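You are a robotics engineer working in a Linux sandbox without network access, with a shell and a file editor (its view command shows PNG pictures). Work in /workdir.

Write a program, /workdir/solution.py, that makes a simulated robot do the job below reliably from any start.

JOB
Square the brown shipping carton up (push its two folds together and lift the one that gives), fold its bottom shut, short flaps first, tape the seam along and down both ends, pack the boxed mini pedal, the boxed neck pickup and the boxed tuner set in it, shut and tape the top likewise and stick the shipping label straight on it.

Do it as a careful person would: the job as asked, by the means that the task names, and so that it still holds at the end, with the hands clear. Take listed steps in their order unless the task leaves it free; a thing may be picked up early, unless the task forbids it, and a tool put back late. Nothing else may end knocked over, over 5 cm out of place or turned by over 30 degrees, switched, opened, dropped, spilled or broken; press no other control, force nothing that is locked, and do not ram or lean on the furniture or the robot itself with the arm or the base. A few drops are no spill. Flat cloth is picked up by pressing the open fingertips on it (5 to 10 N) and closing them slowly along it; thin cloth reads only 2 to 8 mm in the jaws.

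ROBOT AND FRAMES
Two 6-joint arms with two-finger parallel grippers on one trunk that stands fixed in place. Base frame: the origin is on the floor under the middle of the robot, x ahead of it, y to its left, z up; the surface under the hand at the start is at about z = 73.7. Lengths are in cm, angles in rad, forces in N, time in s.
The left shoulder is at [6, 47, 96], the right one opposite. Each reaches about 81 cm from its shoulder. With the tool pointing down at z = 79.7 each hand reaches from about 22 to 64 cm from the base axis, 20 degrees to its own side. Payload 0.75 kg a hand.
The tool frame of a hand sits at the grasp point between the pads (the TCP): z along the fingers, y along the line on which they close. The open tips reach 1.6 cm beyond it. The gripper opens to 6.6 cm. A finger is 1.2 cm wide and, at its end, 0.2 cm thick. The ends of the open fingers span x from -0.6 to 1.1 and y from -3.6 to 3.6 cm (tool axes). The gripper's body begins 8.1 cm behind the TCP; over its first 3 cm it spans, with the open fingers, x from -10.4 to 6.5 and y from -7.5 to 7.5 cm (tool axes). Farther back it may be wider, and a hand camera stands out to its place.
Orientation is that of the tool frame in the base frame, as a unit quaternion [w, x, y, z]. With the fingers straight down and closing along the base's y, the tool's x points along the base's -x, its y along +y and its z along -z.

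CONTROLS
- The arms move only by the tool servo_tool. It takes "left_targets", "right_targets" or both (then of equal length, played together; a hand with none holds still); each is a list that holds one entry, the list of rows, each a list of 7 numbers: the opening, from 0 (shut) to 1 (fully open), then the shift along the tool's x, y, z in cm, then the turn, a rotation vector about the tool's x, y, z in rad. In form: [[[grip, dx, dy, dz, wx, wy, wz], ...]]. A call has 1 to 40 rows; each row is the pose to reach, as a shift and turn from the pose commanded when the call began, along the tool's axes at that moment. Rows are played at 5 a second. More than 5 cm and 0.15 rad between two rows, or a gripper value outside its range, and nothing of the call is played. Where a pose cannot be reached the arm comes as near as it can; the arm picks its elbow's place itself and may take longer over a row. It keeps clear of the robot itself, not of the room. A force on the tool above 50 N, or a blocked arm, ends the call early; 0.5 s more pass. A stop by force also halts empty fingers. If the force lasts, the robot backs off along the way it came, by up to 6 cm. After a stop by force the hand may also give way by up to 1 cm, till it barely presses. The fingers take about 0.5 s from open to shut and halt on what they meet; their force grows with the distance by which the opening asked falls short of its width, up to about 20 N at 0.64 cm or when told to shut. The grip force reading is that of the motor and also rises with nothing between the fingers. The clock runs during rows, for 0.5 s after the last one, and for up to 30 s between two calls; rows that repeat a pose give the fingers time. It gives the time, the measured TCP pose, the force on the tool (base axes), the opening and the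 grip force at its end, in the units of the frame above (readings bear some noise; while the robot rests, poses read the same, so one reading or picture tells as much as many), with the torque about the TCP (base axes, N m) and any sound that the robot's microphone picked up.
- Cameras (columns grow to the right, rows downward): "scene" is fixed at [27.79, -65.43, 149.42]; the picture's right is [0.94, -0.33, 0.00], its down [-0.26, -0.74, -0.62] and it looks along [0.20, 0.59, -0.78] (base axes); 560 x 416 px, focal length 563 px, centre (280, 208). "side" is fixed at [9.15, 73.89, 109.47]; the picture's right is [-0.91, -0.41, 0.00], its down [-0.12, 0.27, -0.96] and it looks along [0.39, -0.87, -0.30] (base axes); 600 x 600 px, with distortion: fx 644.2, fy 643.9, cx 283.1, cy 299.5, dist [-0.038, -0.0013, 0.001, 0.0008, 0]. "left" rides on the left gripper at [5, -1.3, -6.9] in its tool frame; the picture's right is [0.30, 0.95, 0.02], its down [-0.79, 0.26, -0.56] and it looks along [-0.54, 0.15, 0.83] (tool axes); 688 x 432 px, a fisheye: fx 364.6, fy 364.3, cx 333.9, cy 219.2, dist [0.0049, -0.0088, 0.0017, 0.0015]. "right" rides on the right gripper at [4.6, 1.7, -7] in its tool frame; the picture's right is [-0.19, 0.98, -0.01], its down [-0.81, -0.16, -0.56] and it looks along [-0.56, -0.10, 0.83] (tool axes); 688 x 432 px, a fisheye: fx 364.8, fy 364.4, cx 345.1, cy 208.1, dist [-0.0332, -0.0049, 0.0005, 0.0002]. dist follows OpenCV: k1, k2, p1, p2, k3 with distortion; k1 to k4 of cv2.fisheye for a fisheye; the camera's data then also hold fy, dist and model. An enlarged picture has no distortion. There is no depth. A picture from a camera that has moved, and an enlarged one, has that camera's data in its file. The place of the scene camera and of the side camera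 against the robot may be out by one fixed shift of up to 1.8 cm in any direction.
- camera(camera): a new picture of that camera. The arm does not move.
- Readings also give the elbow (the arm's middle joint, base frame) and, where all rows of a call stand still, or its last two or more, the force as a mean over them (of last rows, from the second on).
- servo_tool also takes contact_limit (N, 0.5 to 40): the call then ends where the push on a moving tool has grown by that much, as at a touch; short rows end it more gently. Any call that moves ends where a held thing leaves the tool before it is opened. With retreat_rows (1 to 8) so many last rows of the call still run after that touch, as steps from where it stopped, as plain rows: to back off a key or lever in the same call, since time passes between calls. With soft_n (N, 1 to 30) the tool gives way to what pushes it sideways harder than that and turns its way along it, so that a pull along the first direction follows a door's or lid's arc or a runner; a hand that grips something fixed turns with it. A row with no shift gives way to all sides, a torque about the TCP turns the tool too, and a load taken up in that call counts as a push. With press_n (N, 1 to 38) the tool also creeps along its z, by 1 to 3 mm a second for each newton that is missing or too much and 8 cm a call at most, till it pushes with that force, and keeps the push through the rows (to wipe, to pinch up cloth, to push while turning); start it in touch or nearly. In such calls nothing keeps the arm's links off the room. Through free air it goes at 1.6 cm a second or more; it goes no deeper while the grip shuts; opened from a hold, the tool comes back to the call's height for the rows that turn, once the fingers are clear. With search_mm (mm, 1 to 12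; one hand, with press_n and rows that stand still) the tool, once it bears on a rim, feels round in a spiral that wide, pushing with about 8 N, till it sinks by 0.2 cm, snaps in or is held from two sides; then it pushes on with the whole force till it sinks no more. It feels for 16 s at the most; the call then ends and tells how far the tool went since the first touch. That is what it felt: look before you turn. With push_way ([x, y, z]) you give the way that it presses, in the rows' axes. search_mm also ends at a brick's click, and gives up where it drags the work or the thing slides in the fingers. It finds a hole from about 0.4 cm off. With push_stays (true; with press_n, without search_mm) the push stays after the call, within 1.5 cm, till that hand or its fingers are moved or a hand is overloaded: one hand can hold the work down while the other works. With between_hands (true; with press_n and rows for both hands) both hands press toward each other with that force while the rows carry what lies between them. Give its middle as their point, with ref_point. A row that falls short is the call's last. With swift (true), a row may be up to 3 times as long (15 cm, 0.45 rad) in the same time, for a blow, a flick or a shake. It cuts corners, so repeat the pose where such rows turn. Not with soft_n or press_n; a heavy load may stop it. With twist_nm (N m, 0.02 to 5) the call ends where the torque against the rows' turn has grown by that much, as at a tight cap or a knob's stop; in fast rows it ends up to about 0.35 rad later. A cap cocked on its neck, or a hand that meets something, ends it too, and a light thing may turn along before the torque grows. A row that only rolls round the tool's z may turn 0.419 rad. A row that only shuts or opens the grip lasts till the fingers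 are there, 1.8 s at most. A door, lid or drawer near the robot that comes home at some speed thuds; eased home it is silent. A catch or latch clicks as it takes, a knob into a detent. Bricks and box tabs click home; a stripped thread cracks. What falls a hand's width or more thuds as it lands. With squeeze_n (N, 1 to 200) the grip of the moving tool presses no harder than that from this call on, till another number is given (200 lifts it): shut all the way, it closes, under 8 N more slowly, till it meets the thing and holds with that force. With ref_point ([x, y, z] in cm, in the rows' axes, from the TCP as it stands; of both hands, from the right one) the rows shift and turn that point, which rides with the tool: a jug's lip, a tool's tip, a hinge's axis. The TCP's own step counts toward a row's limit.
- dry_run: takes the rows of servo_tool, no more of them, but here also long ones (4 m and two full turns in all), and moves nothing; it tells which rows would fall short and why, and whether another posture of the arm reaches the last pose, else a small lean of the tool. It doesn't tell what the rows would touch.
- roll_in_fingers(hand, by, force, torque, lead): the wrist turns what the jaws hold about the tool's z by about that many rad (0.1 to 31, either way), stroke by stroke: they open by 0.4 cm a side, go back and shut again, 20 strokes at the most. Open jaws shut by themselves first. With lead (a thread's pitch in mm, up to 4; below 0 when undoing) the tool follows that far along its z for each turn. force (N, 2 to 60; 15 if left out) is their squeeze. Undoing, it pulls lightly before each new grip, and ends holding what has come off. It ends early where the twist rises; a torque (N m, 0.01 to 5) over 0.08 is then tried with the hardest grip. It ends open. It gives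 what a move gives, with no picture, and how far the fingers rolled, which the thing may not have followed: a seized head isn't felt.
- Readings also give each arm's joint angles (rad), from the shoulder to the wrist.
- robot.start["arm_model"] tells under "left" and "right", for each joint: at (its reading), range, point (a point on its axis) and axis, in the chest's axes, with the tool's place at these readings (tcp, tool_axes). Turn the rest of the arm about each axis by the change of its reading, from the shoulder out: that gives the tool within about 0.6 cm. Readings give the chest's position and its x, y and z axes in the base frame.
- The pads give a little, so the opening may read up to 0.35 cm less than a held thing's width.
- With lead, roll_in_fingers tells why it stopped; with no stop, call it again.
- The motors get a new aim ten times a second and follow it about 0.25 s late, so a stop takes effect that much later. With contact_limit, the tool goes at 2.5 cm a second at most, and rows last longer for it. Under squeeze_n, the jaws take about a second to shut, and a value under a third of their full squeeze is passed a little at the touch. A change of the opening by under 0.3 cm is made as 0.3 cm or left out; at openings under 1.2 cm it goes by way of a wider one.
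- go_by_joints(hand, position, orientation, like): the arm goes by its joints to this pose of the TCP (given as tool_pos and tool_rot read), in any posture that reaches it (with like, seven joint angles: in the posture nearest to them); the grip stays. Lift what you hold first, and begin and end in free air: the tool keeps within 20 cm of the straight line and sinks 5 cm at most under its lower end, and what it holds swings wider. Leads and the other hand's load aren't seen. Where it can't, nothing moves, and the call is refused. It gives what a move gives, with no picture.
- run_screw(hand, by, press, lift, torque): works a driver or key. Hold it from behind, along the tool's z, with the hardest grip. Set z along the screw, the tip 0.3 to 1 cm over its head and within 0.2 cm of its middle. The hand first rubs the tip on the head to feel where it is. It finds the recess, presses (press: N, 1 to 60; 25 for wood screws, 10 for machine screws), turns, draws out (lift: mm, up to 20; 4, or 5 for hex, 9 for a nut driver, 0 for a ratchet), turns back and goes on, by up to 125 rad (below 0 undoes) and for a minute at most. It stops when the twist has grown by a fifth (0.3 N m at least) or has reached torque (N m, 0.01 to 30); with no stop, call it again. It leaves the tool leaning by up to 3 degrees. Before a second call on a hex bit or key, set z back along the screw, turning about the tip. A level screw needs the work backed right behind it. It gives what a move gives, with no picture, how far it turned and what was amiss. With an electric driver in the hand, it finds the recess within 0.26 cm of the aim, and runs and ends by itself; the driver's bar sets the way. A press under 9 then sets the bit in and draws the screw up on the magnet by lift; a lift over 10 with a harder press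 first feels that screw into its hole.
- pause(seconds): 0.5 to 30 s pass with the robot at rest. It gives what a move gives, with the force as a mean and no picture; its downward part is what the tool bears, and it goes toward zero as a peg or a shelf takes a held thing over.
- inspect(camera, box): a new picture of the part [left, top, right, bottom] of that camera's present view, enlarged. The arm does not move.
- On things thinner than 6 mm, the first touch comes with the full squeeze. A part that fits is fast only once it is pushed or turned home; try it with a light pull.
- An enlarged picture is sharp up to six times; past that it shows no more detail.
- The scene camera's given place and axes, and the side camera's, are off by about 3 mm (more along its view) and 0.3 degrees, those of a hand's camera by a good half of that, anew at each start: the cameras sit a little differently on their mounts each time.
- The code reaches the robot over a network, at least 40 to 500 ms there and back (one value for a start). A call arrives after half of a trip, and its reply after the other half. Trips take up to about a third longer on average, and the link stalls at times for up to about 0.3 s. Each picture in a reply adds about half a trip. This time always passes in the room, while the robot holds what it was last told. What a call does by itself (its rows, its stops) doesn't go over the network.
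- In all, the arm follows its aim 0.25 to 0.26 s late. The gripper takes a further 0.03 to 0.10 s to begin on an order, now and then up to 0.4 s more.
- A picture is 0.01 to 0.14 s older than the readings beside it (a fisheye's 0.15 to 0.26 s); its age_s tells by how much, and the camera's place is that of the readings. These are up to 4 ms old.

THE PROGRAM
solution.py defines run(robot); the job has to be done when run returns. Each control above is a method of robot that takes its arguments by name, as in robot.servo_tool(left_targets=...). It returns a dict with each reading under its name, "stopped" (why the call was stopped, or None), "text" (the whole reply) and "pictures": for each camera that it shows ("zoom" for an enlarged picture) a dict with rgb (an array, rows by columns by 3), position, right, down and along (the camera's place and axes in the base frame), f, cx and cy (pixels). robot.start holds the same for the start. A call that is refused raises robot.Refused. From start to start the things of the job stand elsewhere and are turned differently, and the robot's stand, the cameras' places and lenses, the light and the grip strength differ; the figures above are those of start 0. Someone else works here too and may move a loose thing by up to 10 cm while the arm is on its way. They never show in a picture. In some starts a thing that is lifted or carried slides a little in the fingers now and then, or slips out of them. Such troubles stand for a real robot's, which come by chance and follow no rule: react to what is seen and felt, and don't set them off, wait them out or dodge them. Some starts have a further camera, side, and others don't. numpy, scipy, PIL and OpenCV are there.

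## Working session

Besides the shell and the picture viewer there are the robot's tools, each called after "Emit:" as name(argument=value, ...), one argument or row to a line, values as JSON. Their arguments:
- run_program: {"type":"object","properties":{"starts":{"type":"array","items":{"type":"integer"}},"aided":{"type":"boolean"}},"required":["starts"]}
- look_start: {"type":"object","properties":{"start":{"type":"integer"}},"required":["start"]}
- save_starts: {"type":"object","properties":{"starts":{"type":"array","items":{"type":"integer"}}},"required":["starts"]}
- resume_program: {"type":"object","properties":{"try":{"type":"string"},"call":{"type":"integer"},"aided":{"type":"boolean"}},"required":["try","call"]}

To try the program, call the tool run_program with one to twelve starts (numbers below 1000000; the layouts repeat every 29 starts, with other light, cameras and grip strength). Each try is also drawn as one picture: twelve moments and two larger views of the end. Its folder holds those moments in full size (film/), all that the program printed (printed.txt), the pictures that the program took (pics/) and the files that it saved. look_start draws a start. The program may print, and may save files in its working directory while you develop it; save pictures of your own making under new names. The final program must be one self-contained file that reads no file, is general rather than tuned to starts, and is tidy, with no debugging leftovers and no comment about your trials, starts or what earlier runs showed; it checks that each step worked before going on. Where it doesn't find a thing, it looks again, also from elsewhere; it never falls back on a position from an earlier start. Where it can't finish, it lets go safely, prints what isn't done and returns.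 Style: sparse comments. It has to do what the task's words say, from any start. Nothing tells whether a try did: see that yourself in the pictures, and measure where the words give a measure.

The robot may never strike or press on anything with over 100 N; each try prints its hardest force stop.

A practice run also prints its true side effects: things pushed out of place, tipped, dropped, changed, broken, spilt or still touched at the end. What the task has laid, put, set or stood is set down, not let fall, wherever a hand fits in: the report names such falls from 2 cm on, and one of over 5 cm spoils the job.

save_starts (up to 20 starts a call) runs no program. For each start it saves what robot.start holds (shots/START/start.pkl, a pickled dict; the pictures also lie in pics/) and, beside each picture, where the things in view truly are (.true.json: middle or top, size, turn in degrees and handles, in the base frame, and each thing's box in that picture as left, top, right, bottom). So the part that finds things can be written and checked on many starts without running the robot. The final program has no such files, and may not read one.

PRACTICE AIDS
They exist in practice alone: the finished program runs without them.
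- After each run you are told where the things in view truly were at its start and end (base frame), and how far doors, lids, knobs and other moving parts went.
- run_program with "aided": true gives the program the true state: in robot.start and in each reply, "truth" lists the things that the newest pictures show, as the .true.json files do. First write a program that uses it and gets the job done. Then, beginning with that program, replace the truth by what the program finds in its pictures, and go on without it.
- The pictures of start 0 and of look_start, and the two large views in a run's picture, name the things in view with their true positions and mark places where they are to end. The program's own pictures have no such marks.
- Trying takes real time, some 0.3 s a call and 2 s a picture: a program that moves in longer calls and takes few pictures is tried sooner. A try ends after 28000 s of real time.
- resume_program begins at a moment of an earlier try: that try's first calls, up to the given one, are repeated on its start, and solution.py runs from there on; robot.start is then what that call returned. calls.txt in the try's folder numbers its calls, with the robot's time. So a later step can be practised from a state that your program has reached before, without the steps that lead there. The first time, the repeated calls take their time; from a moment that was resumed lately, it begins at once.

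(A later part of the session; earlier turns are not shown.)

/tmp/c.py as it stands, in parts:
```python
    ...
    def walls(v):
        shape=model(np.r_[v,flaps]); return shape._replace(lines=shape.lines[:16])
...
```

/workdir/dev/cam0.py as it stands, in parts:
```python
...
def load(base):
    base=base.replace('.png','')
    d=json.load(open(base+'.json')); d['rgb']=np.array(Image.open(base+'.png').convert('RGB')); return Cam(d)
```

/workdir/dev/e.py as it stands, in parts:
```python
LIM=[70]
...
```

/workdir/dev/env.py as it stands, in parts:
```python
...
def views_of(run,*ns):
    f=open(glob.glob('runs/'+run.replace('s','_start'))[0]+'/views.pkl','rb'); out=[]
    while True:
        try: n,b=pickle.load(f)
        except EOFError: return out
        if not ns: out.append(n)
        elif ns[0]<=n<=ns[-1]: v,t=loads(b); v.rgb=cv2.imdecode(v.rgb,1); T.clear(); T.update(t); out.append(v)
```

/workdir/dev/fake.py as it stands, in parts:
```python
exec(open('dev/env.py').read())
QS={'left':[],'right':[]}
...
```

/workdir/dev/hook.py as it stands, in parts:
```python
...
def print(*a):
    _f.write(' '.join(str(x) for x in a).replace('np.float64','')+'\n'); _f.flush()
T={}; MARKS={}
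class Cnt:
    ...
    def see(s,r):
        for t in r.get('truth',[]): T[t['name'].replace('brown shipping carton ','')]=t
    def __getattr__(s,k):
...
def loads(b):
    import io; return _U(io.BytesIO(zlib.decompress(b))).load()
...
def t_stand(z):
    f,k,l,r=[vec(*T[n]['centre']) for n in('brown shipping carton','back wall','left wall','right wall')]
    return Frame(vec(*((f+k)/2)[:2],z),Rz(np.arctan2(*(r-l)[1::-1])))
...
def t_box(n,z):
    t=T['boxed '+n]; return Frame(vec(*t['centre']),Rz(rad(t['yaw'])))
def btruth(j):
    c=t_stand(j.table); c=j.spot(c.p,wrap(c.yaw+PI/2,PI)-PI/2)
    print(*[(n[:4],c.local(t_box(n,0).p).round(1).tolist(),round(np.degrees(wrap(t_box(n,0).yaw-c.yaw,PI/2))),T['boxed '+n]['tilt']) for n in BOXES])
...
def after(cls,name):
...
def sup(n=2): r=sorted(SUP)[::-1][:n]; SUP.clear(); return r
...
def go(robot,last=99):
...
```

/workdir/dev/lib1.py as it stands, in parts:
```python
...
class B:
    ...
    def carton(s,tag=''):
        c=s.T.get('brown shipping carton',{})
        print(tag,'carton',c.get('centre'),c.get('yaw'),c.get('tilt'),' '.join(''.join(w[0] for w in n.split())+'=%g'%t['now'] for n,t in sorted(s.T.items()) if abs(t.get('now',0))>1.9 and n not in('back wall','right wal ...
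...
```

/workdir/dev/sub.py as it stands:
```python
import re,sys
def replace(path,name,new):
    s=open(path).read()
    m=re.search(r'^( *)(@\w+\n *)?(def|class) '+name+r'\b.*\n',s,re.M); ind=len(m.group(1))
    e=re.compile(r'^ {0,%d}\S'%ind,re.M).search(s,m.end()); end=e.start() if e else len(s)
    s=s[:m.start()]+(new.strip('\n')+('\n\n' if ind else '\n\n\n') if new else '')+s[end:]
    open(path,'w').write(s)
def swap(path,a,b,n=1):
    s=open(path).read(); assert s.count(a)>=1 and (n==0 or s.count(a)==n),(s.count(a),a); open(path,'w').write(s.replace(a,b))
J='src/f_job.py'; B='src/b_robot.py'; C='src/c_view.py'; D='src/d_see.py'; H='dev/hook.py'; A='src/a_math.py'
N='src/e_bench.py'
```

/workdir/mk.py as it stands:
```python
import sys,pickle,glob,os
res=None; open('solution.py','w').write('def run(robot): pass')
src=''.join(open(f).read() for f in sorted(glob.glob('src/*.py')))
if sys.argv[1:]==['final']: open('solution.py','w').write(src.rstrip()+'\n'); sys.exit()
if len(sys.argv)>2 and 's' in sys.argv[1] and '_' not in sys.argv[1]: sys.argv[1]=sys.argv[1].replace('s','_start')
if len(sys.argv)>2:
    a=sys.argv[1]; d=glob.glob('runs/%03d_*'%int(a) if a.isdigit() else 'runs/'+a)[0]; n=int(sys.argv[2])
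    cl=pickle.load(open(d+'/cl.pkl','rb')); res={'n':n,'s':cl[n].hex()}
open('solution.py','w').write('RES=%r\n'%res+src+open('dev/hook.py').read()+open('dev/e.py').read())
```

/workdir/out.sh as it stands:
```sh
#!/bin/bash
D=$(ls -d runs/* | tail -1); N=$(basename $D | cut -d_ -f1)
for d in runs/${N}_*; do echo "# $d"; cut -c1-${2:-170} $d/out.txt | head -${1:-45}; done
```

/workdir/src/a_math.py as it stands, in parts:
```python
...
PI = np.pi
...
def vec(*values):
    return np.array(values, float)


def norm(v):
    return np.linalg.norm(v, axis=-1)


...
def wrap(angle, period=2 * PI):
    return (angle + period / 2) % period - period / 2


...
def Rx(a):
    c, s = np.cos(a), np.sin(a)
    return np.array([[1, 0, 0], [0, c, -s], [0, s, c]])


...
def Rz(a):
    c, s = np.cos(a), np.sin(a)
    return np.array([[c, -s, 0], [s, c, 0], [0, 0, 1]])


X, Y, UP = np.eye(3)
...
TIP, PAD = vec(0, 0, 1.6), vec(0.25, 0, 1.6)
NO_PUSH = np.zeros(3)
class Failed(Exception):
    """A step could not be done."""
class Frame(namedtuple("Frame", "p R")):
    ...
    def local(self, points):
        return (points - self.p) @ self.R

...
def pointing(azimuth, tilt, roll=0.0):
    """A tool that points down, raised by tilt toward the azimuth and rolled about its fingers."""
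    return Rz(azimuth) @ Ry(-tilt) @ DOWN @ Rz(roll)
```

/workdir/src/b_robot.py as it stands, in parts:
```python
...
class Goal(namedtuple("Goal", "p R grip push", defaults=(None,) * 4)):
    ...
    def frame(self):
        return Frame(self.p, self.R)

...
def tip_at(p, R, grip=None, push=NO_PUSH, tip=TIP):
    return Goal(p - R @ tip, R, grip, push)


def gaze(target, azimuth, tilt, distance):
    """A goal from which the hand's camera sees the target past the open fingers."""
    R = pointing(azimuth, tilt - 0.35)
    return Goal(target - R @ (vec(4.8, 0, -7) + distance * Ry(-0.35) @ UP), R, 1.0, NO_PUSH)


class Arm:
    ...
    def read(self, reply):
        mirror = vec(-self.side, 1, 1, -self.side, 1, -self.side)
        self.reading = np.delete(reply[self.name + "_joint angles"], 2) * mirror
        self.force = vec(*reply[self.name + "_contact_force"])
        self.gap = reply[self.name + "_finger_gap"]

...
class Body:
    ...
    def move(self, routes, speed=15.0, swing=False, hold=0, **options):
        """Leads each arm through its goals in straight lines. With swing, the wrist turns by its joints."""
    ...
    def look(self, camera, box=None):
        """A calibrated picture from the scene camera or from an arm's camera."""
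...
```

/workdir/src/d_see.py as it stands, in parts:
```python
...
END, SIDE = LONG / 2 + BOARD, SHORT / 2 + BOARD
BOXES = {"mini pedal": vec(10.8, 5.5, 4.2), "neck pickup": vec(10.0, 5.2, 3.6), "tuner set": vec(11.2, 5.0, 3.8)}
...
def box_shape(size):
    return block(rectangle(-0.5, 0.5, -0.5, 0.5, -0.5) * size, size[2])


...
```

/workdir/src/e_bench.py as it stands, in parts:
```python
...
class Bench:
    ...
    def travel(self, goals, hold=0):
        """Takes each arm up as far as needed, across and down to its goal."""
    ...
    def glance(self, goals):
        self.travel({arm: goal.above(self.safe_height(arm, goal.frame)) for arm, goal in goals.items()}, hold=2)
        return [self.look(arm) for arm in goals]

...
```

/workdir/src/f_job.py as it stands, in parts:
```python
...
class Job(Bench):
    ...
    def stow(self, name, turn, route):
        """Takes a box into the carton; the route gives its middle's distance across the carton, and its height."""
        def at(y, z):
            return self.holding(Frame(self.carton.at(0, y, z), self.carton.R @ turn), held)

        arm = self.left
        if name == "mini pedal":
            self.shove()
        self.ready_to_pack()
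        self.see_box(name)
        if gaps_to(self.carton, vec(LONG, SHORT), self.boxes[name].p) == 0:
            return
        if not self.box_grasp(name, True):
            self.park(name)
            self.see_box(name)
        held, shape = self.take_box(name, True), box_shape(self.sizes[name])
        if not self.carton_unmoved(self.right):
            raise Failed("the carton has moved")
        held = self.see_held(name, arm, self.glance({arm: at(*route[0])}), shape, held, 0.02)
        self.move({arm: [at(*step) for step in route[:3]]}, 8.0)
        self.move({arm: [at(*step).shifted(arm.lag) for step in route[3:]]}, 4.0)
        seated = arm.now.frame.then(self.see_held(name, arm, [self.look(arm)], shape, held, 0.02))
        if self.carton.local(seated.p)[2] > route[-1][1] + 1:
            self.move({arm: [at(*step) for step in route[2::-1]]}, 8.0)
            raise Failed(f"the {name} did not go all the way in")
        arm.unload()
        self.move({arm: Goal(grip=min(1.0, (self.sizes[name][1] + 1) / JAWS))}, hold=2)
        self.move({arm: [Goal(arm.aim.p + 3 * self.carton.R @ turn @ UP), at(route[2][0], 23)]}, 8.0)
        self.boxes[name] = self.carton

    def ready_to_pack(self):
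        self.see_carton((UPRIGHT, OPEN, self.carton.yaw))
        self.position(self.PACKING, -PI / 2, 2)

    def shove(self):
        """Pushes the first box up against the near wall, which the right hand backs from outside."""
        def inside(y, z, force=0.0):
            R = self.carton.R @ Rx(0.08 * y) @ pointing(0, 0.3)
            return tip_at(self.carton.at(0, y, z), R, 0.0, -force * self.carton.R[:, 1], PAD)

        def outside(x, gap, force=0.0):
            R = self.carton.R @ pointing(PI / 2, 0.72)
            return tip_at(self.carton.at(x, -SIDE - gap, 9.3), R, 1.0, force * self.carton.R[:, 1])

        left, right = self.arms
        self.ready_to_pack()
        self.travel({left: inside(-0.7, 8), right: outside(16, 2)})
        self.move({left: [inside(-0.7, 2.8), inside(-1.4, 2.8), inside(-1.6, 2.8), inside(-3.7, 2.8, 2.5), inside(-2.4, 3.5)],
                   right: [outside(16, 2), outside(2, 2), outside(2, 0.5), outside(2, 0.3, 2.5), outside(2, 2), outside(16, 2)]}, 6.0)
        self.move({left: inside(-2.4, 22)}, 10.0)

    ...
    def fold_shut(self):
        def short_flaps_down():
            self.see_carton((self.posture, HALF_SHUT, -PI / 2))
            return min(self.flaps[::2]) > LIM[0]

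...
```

```bash
cd /workdir && ./out.sh 30 120
```

```text
# runs/123_start11
 crease False [(9.0), (3.9)]
 see up 408 [0.31] [37.8 -3.1] -1.55 [82. -0. 75.  0.] -1.8 ([83, 0, 76, -1], '[ 0.2 -0.2  0. ] -0.2')
 see up 420 [0.29] [41.9 -6.3] -0.47 [83.  1. 77.  1.] -2.3 ([83, 0, 76, 0], '[ 0.3 -0.1  0. ] -0.4')
 w fold_long_flaps 421 [83, 0, 76, 0] [(0.0), (0.0)]
 w fold_long_flaps 423 [83, 1, 76, 2] [(2.0), (2.0)]
 w fold_long_flaps 425 [83, 5, 76, 12] [(3.5), (3.5)]
 w fold_long_flaps 427 [83, 6, 76, 13] [(4.5), (3.7)]
 w fold_long_flaps 429 [84, 6, 76, 13] [(5.5), (3.9)]
 w fold_long_flaps 431 [84, 6, 76, 14] [(6.4), (3.9)]
 crease False [(6.4), (3.9)]
 w fold_long_flaps 433 [83, 3, 76, 0] [(0.0), (0.0)]
 see up 441 [0.28] [41.9 -6.1] -0.47 [83.  2. 77.  1.] -1.4 ([83, 1, 76, 0], '[ 0.3 -0.   0. ] -0.0')
 see up 453 [0.29] [40.7 -5.2] -1.5 [82.  0. 76.  2.] -0.6 ([83, 1, 76, 0], '[ 0.1 -0.2  0. ] 0.3')
 crease False [(8.2), (2.3)]
 see up 475 [0.28] [40.8 -5.2] -1.51 [86.  1. 78. -0.] -1.0 ([86, 1, 78, 0], '[ 0.3 -0.2  0. ] -0.3')
 see up 487 [0.29] [41.7 -6.5] -0.47 [86.  1. 79.  1.] -1.3 ([86, 1, 78, 0], '[ 0.3 -0.1  0. ] 0.1')
 w fold_long_flaps 488 [86, 1, 78, 0] [(0.0), (0.0)]
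 w fold_long_flaps 490 [86, 3, 78, 4] [(2.0), (2.0)]
 w fold_long_flaps 492 [86, 7, 78, 15] [(3.5), (3.5)]
 w fold_long_flaps 494 [86, 7, 78, 18] [(4.1), (3.5)]
 w fold_long_flaps 496 [86, 7, 79, 18] [(7.2), (3.9)]
 w fold_long_flaps 498 [86, 8, 79, 19] [(9.0), (4.2)]
 w fold_long_flaps 500 [86, 8, 80, 19] [(9.0), (4.4)]
 crease False [(9.0), (4.4)]
 w fold_long_flaps 502 [86, 7, 79, 6] [(0.0), (0.0)]
 see up 510 [0.29] [41.8 -6.3] -0.46 [86.  2. 79.  5.] -1.5 ([86, 0, 78, 6], '[ 0.3 -0.   0. ] -0.3')
 see up 522 [0.33] [41.1 -5.3] -1.52 [85.  0. 77.  7.] -1.0 ([86, 0, 78, 5], '[ 0.3 -0.2  0. ] -0.1')
 crease False [(7.9), (2.4)]
 see up 544 [0.3] [41.1 -5.3] -1.52 [87.  0. 78.  5.] -1.0 ([87, 0, 79, 5], '[ 0.3 -0.2  0. ] -0.3')
 see up 556 [0.28] [42.3 -6. ] -0.48 [87.  2. 79.  5.] -1.0 ([87, 0, 79, 5], '[ 0.4 -0.1  0. ] -0.2')
```

```bash
cd /workdir && python3 - <<'E'
exec(open('dev/sub.py').read())
swap(J,'return min(self.flaps[::2]) > LIM[0]','return min(self.flaps[::2]) > 80')
exec(open('dev/env.py').read())
for d in sorted(glob.glob('runs/122*')+glob.glob('runs/107*')):
    f=open(d+'/views.pkl','rb'); out=[]
    while True:
        try: n,b=pickle.load(f)
        except EOFError: break
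        if n<220: continue
        v,t=loads(b); T.clear(); T.update(t)
        c=t_stand(0); c=Frame(vec(*c.p[:2],T['brown shipping carton']['centre'][2]-5.05),Rz(wrap(c.yaw+PI/2,PI)-PI/2)); t=T['boxed neck pickup']; p=c.local(vec(*t['centre']))
        if abs(p[0])<9 and abs(p[1])<9 and p[2]<6:
            s='%s %d %d'%(p.round(1),round(wrap(t['yaw']-np.degrees(c.yaw),180)),t['tilt'])
            if not out or norm(p-last)>.3: out.append(s); last=p
        if len(out)>2: break
    print(d[5:],*out,sep=' | ')
E
grep -h ' see up' runs/122*/out.txt | grep -oE '\(\[[0-9]+, -?[0-9], [0-9]+, -?[0-9]\]' | grep -E '\[[5-9][0-9]' | tr -d '([],' | awk '{print ($1<$3?$1:$3)}' | sort -n | uniq -c | tr '\n' ';'
```

```text
107_start0
107_start1 | [-0.1 -4.5  3.2] 0 23 | [-0.1 -5.4  2.3] 0 0 | [-0.1 -5.9  2.3] 0 0
107_start19 | [-0.1 -4.4  3.6] 0 23 | [-0.1 -5.3  2.3] 0 0 | [-0.1 -5.9  2.3] 0 0
107_start2 | [-0.3 -4.2  3.2] 0 23 | [-0.3 -4.9  2.3] -1 0 | [-0.2 -5.9  2.3] 0 0
107_start4 | [ 0.1 -4.6  3.2] -1 23 | [ 0.1 -4.9  2.3] -4 0 | [ 0.4 -5.9  2.3] 0 0
107_start5 | [-0.2 -4.4  3.2] 0 22 | [-0.2 -4.5  2.3] 1 0 | [-0.1 -5.8  2.3] 0 0
107_start6 | [-0.2 -4.3  3.5] 0 23 | [-0.1 -4.5  2.3] -1 0 | [ 0.1 -6.   2.3] 0 0
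122_start0 | [-0.2 -4.5  3.2] 0 23 | [-0.2 -4.8  2.3] 0 0 | [ 0.1 -6.   2.3] 0 0
122_start10 | [-0.  -4.4  3.2] 0 23 | [ 0.1 -5.1  2.3] 0 0 | [ 0.2 -5.9  2.3] 1 0
122_start11 | [-0.1 -4.4  3.2] 0 23 | [-2.  -4.6  2.2] -13 3 | [-2.3 -5.9  2.2] -1 3
122_start12 | [ 0.  -4.4  3.2] -1 23 | [ 0.  -4.6  2.3] -1 0 | [ 0.3 -5.9  2.3] 0 0
122_start13 | [ 0.2 -4.4  3.1] 0 23 | [ 0.3 -4.7  2.3] 1 0 | [ 0.3 -6.   2.3] 0 0
122_start14 | [-0.3 -4.5  3.2] 0 23 | [-0.2 -5.5  2.3] 0 0 | [-0.  -5.8  2.3] 0 0
122_start15 | [ 0.4 -4.7  3.2] -2 23 | [ 0.4 -4.9  2.4] -1 0 | [ 0.5 -5.9  2.4] 0 0
122_start16 | [-0.4 -4.4  3.2] 0 23 | [-0.3 -4.7  2.3] 0 0 | [-0.2 -5.9  2.3] 0 0
122_start3 | [-0.  -4.6  3.3] -1 23 | [ 0.1 -4.9  2.3] 2 0 | [ 0.1 -6.   2.3] 0 0
122_start7 | [-0.3 -4.5  3.2] -1 23 | [-0.3 -4.7  2.3] 0 0 | [-0.2 -5.9  2.3] 0 0
122_start8 | [-0.1 -4.3  3.5] 0 22 | [-0.1 -4.6  2.3] -2 0 | [ 0.1 -5.9  2.3] 0 0
122_start9
      1 76;      1 78;     10 79;      8 88;     13 89;
```

```bash
cd /workdir && python3 - <<'E'
exec(open('dev/sub.py').read())
swap(J,'''        self.boxes[name] = self.carton
''','''        self.boxes[name] = Frame(self.carton.at(0, *route[-1]), self.carton.R @ turn)
        self.centre(name)

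    def inside(self, x, y, z, push=NO_PUSH):
        """The goal for the shut left fingertips in the open carton; the hand leans away from the walls."""
        R = self.carton.R @ Rx(0.08 * y) @ pointing(0, 0.3 + 0.06 * x)
        return tip_at(self.carton.at(x, y, z), R, 0.0, self.carton.R @ push, PAD)

    def centre(self, name):
        """Looks where a box has come to lie, and rakes it back if it is in the way of a short flap."""
        size = self.sizes[name]
        for _ in range(4):
            views = self.glance({self.left: gaze(self.boxes[name].p, self.carton.yaw, 0.45, 30)})
            sighting = find(views, box_shape(size), self.boxes[name], 3, 0.3, 0.6)
            if sighting.support < 0.2:
                raise Failed(f"the {name} was not seen in the carton")
            x, y, z = self.carton.local(sighting.frame.at(0, 0, size[2] / 2))
            if abs(x) < 0.8:
                return
            near = 0.27 * np.sign(x) * np.abs(self.carton.R[:, 0] @ sighting.frame.R) @ size
            self.travel({self.left: self.inside(0, y / 2, z + 8)})
            self.move({self.left: [self.inside(near + x, y, z + 2), self.inside(near + x, y, z + 0.4),
                                   self.inside(near + x, y, z, -3 * UP), self.inside(near, y, z, -3 * UP),
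                                   self.inside(near, y, z + 2), self.inside(0, y / 2, z + 8)]}, 5.0)
''')
replace(J,'shove','''    def shove(self):
        """Pushes the first box up against the near wall, which the right hand backs from outside."""
        def outside(x, gap, force=0.0):
            R = self.carton.R @ pointing(PI / 2, 0.72)
            return tip_at(self.carton.at(x, -SIDE - gap, 9.3), R, 1.0, force * self.carton.R[:, 1])

        left, right = self.arms
        pushing = ((-0.7, 2.8), (-1.4, 2.8), (-1.6, 2.8), (-3.7, 2.8, -2.5 * Y), (-2.4, 3.5))
        backing = ((16, 2), (2, 2), (2, 0.5), (2, 0.3, 2.5), (2, 2), (16, 2))
        self.ready_to_pack()
        self.travel({left: self.inside(0, -0.7, 8), right: outside(16, 2)})
        self.move({left: [self.inside(0, *step) for step in pushing], right: [outside(*step) for step in backing]}, 6.0)
        self.move({left: self.inside(0, -2.4, 22)}, 10.0)
''')
open(H,'a').write('''
@after(Job,'centre')
def _(j,r,n): print(' see centre',n,sup(4),T and j.carton.local(t_box(n,0).p).round(1))
''')
E
cat > dev/e.py <<'E'
_c=Job.centre
def centre(j,n):
    s=j.sizes[n]; j.look('scene'); x,y,z=j.carton.local(t_box(n,0).p+s[2]/2*UP); d={'neck pickup':-2.6,'mini pedal':1.8,'tuner set':-1.6}[n]
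    j.move({j.left:j.inside(0,y/2,22)}); j.move({j.left:[j.inside(0,y/2,z+8),j.inside(0,y,z+1),j.inside(0,y,z,-3*UP),j.inside(d,y,z,-3*UP),j.inside(d,y,z+2),j.inside(0,y/2,z+8)]},5.0)
    _c(j,n)
Job.centre=centre
_find=find
def find(V,sh,near,reach,*a):
    r=_find(V,sh,near,reach,*a)
    if reach==3: print('found',ROB.n,round(r.support,2),min(((r.frame.p-t_box(n,0).p).round(1) for n in BOXES),key=norm),t_stand(0).p.round(1)); btruth(JJ[0])
    return r
JJ=[]
@after(Job,'ready_to_pack')
def _(j,r): JJ.append(j)
def run(robot): go(robot,6)
E
python3 mk.py 122s11 282
```

```text
(no output)
```

Emit:
resume_program(
  try="122_start11",
  call=282,
  aided=true,
)

```text
start 11: the program ran to its end; ended at 954 s after 142 calls; force stops 0; side effects: none; picture: runs/124_start11/film.png
truly, at the start (base frame, cm): brown shipping carton middle [41.4, -8.7, 74.6], turned -92.0 degrees; boxed mini pedal middle [30.5, 17.5, 76.5], turned -99.0 degrees; brown shipping carton inside top [36.9, -8.5, 83.2], turned -92.0 degrees; boxed neck pickup middle [47.7, 18.0, 76.2], turned -104.0 degrees; boxed tuner set middle [39.5, 16.5, 76.3], turned -99.0 degrees; shipping label middle [59.2, 15.2, 81.9], turned -92.0 degrees; brown shipping carton left bottom flap middle [32.5, -4.8, 75.2], turned to 0.0 degrees (shut 90.0, open 0.0); brown shipping carton front bottom flap middle [32.0, -8.3, 74.6], turned to 0.0 degrees (shut 90.0, open 0.0); brown shipping carton left wall middle [41.5, -5.2, 75.2], turned to 2.0 degrees (shut 90.0, open 0.0); brown shipping carton back bottom flap middle [31.4, -25.3, 75.5], turned to 0.0 degrees (shut 90.0, open 0.0); brown shipping carton back wall middle [40.8, -25.6, 75.5], turned to 178.0 degrees (shut 90.0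, open 0.0); brown shipping carton right bottom flap middle [31.6, -28.8, 74.9], turned to -0.0 degrees (shut 90.0, open 0.0); brown shipping carton left top flap middle [50.5, -5.5, 75.2], turned to 0.0 degrees (shut 90.0, open 0.0); brown shipping carton front top flap middle [50.7, -9.0, 74.6], turned to 0.0 degrees (shut 90.0, open 0.0); brown shipping carton right wall middle [40.6, -29.2, 74.9], turned to 2.0 degrees (shut 90.0, open 0.0); power lead middle [35.0, 36.0, 74.6]
truly, at the end (base frame, cm): brown shipping carton middle [29.6, -4.4, 79.6], turned 91.0 degrees; boxed mini pedal middle [41.1, -3.4, 76.8], turned -177.0 degrees; brown shipping carton inside top [38.3, -4.2, 75.2], turned 91.0 degrees; boxed neck pickup middle [32.4, -2.8, 76.8], turned -89.0 degrees; boxed tuner set middle [40.9, -5.0, 80.8], turned 3.0 degrees; shipping label middle [59.2, 15.2, 81.9], turned -92.0 degrees; brown shipping carton right top flap middle [38.0, 8.4, 88.6], turned to -1.4 degrees (shut 90.0, open 0.0); brown shipping carton left top flap middle [38.6, -16.0, 88.6], turned to 0.7 degrees (shut 90.0, open 0.0); brown shipping carton front top flap middle [29.6, -4.4, 89.0], turned to -1.2 degrees (shut 90.0, open 0.0); brown shipping carton left wall middle [38.6, -16.1, 79.6], turned to 87.8 degrees (shut 90.0, open 0.0); brown shipping carton right wall middle [38.0, 8.3, 79.6], turned to 87.8 degrees (shut 90.0, open 0.0); power lead middle [35.0, 36.0, 74.6]; patch lead middle [34.0, 39.8, 75.0]; brown shipping carton back top flap middle [47.0, -3.4, 89.0], turned to 0.2 degrees (shut 90.0, open 0.0); red tape gun middle [43.9, -50.7, 77.3], turned 59.0 degrees; power plug middle [45.0, 33.1, 74.9], turned -92.0 degrees
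truly, parts that move: brown shipping carton left bottom flap turns from 90 (shut) to 0 (open) degrees: 0 at the start, 0 to 149.1 on the way, 89.9 at the end; brown shipping carton front bottom flap turns from 90 (shut) to 0 (open) degrees: 0 at the start, -1 to 90.3 on the way, 90.1 at the end; brown shipping carton left wall turns from 90 (shut) to 0 (open) degrees: 2 at the start, 2 to 135 on the way, 87.8 at the end; brown shipping carton back bottom flap turns from 90 (shut) to 0 (open) degrees: 0 at the start, 0 to 90.3 on the way, 90.1 at the end; brown shipping carton back wall turns from 90 (shut) to 0 (open) degrees: 178 at the start, 45 to 178 on the way, 92.2 at the end; brown shipping carton right bottom flap turns from 90 (shut) to 0 (open) degrees: -0 at the start, -0 to 148.4 on the way, 89.9 at the end; brown shipping carton left top flap turns from 90 (shut) to 0 (open) degrees: 0 at the start, 0 to 0.7 on the way, 0.7 at the end; brown shipping carton front top flap turns from 90 (shut) to 0 (open) degrees: 0 at the start, -3.2 to 2.4 on the way, -1.2 at the end
```

```bash
cd /workdir && ./out.sh 80 130 | grep -vE '^ (held|confirm|see unm|see [0-9])'
```

```text
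# runs/124_start11
 see up 288 [0.22] [39.9 -6. ] -0.02 [-0.  2.  0.  1.] -2.8 ([1, 1, 0, 0], '[ 0.2 -0.1  0. ] -1.1')
 see up 300 [0.23] [38.  -2.8] -1.56 [ 1.  0.  0. -1.] -1.7 ([1, 1, 0, -1], '[ 0.2 -0.1  0. ] -0.4')
found 325 0.42 [ 0.2 -0.3 -0.7] [37.6 -2.4  0. ]
('mini', [-27.2, -8.1, 2.4], -27, 0) ('neck', [-1.5, -4.8, 2.7], -5, 3) ('tune', [-32.1, 16.2, 2.2], -14, 0)
found 330 0.4 [ 0.2 -0.4 -0.8] [38.  -3.4  0. ]
('mini', [-28.3, -8.1, 2.4], -27, 0) ('neck', [-1.4, -4.8, 2.7], -4, 3) ('tune', [-33.0, 16.2, 2.2], -14, 0)
 see centre neck pickup [0.42, 0.4] [-0.6 -4.9  2.7]
 see up 336 [0.2] [38.1 -3.6] -1.55 [ 1.  1. -1. -0.] -1.4 ([1, 1, -1, -1], '[ 0.2 -0.1  0. ] -0.7')
 see up 346 [0.2] [38.1 -3.4] -1.54 [ 1.  1. -1. -1.] -1.9 ([1, 1, -1, -1], '[ 0.2 -0.1  0. ] -0.5')
  CLIP 358 left 0.4 [-1.13  0.94  0.31  0.4   1.7  -1.06]
found 371 0.45 [ 0.1 -0.3 -0.4] [38.3 -3.9  0. ]
('mini', [0.6, 3.1, 2.7], 1, 0) ('neck', [-1.2, -5.9, 2.7], 0, 3) ('tune', [-33.6, 15.4, 2.2], -13, 0)
found 377 0.49 [ 0.2 -0.1 -0.2] [38.3 -3.9  0. ]
('mini', [-0.5, 2.8, 2.7], 2, 0) ('neck', [-1.2, -5.9, 2.7], 0, 3) ('tune', [-33.6, 15.4, 2.2], -13, 0)
 see centre mini pedal [0.49, 0.45] [-0.   3.   2.7]
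 see up 383 [0.2] [38.5 -4. ] -1.55 [ 1.  1. -1.  0.] -1.6 ([1, 1, -1, -1], '[ 0.2 -0.1  0. ] -0.4')
  CLIP 395 left 1.0 [-1.13  0.94  0.31  0.4   1.68 -1.06]
  CLIP 401 left 0.4 [-1.11  0.99  0.31  0.4   1.64 -1.06]
found 408 0.5 [ 0.2 -0.2 -0.4] [38.3 -3.9  0. ]
('mini', [-0.5, 2.8, 2.7], 2, 0) ('neck', [-1.2, -5.9, 2.7], 0, 3) ('tune', [-0.9, 2.2, 6.7], 1, 0)
found 413 0.27 [ 0.2  1.6 -0.7] [38.3 -3.9  0. ]
('mini', [-0.5, 2.8, 2.7], 2, 0) ('neck', [-1.2, -5.9, 2.7], 0, 3) ('tune', [-0.3, 2.4, 6.7], 1, 0)
found 418 0.22 [ 0.1  1.3 -0.3] [38.3 -3.9  0. ]
('mini', [-0.4, 2.8, 2.7], 2, 0) ('neck', [-1.2, -5.9, 2.7], 0, 3) ('tune', [1.2, 2.6, 6.7], 2, 0)
 see centre tuner set [0.5, 0.27, 0.22] [1.  2.3 6.7]
 see up 424 [0.21] [38.5 -4. ] -1.55 [ 1. -0. -0. -0.] -1.6 ([1, 0, -1, -1], '[ 0.2 -0.1  0. ] -0.2')
('mini', [-0.4, 2.8, 2.7], 2, 0) ('neck', [-1.2, -5.9, 2.7], 0, 3) ('tune', [1.2, 2.6, 6.7], 2, 0)
== mark packing the three boxes 424 t 953.2
```

```bash
cd /workdir && ls && wc -l src/*.py dev/*.py && cat mk.py && cat dev/e.py && cat out.sh brief.sh
```

```text
brief.sh
dev
last.sh
m.png
m1.png
mk.py
old
out.sh
out.txt
pics
runs
shots
show.py
solution.py
src
start0
tail.sh
    90 src/a_math.py
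   272 src/b_robot.py
   198 src/c_view.py
   290 src/d_see.py
   198 src/e_bench.py
   848 src/f_job.py
    24 dev/base0.py
    39 dev/cam0.py
    15 dev/e.py
    18 dev/e_full.py
    11 dev/e_pack.py
    34 dev/env.py
    18 dev/fake.py
   202 dev/hook.py
    11 dev/k1.py
    29 dev/k2.py
    19 dev/k3.py
    25 dev/k4.py
    20 dev/k5.py
    16 dev/k6.py
     6 dev/k7.py
    14 dev/k8.py
    14 dev/k9.py
    16 dev/kp.py
    25 dev/lay.py
   162 dev/lib1.py
    15 dev/mont.py
    15 dev/mosaic.py
    13 dev/rect.py
     7 dev/showd.py
    11 dev/sub.py
     6 dev/truths.py
  2681 total
import sys,pickle,glob,os
res=None; open('solution.py','w').write('def run(robot): pass')
src=''.join(open(f).read() for f in sorted(glob.glob('src/*.py')))
if sys.argv[1:]==['final']: open('solution.py','w').write(src.rstrip()+'\n'); sys.exit()
if len(sys.argv)>2 and 's' in sys.argv[1] and '_' not in sys.argv[1]: sys.argv[1]=sys.argv[1].replace('s','_start')
if len(sys.argv)>2:
    a=sys.argv[1]; d=glob.glob('runs/%03d_*'%int(a) if a.isdigit() else 'runs/'+a)[0]; n=int(sys.argv[2])
    cl=pickle.load(open(d+'/cl.pkl','rb')); res={'n':n,'s':cl[n].hex()}
open('solution.py','w').write('RES=%r\n'%res+src+open('dev/hook.py').read()+open('dev/e.py').read())
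_c=Job.centre
def centre(j,n):
    s=j.sizes[n]; j.look('scene'); x,y,z=j.carton.local(t_box(n,0).p+s[2]/2*UP); d={'neck pickup':-2.6,'mini pedal':1.8,'tuner set':-1.6}[n]
    j.move({j.left:j.inside(0,y/2,22)}); j.move({j.left:[j.inside(0,y/2,z+8),j.inside(0,y,z+1),j.inside(0,y,z,-3*UP),j.inside(d,y,z,-3*UP),j.inside(d,y,z+2),j.inside(0,y/2,z+8)]},5.0)
    _c(j,n)
Job.centre=centre
_find=find
def find(V,sh,near,reach,*a):
    r=_find(V,sh,near,reach,*a)
    if reach==3: print('found',ROB.n,round(r.support,2),min(((r.frame.p-t_box(n,0).p).round(1) for n in BOXES),key=norm),t_stand(0).p.round(1)); btruth(JJ[0])
    return r
JJ=[]
@after(Job,'ready_to_pack')
def _(j,r): JJ.append(j)
def run(robot): go(robot,6)
#!/bin/bash
D=$(ls -d runs/* | tail -1); N=$(basename $D | cut -d_ -f1)
for d in runs/${N}_*; do echo "# $d"; cut -c1-${2:-170} $d/out.txt | head -${1:-45}; done
#!/bin/bash
N=${1:-$(basename $(ls -d runs/* | tail -1) | cut -d_ -f1)}
for d in runs/${N}_*; do echo "# $d $(grep '== mark' $d/out.txt | awk '{printf "%s ",$(NF-2)}')"; grep -vE '^(== mark| see| confirm| held|   roller|  edge|  table|stock True| crease True| tape$| tape | w | track|[0-9]+ )' $d/out.txt | cut -c1-150 | head -${2:-22}; done
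```

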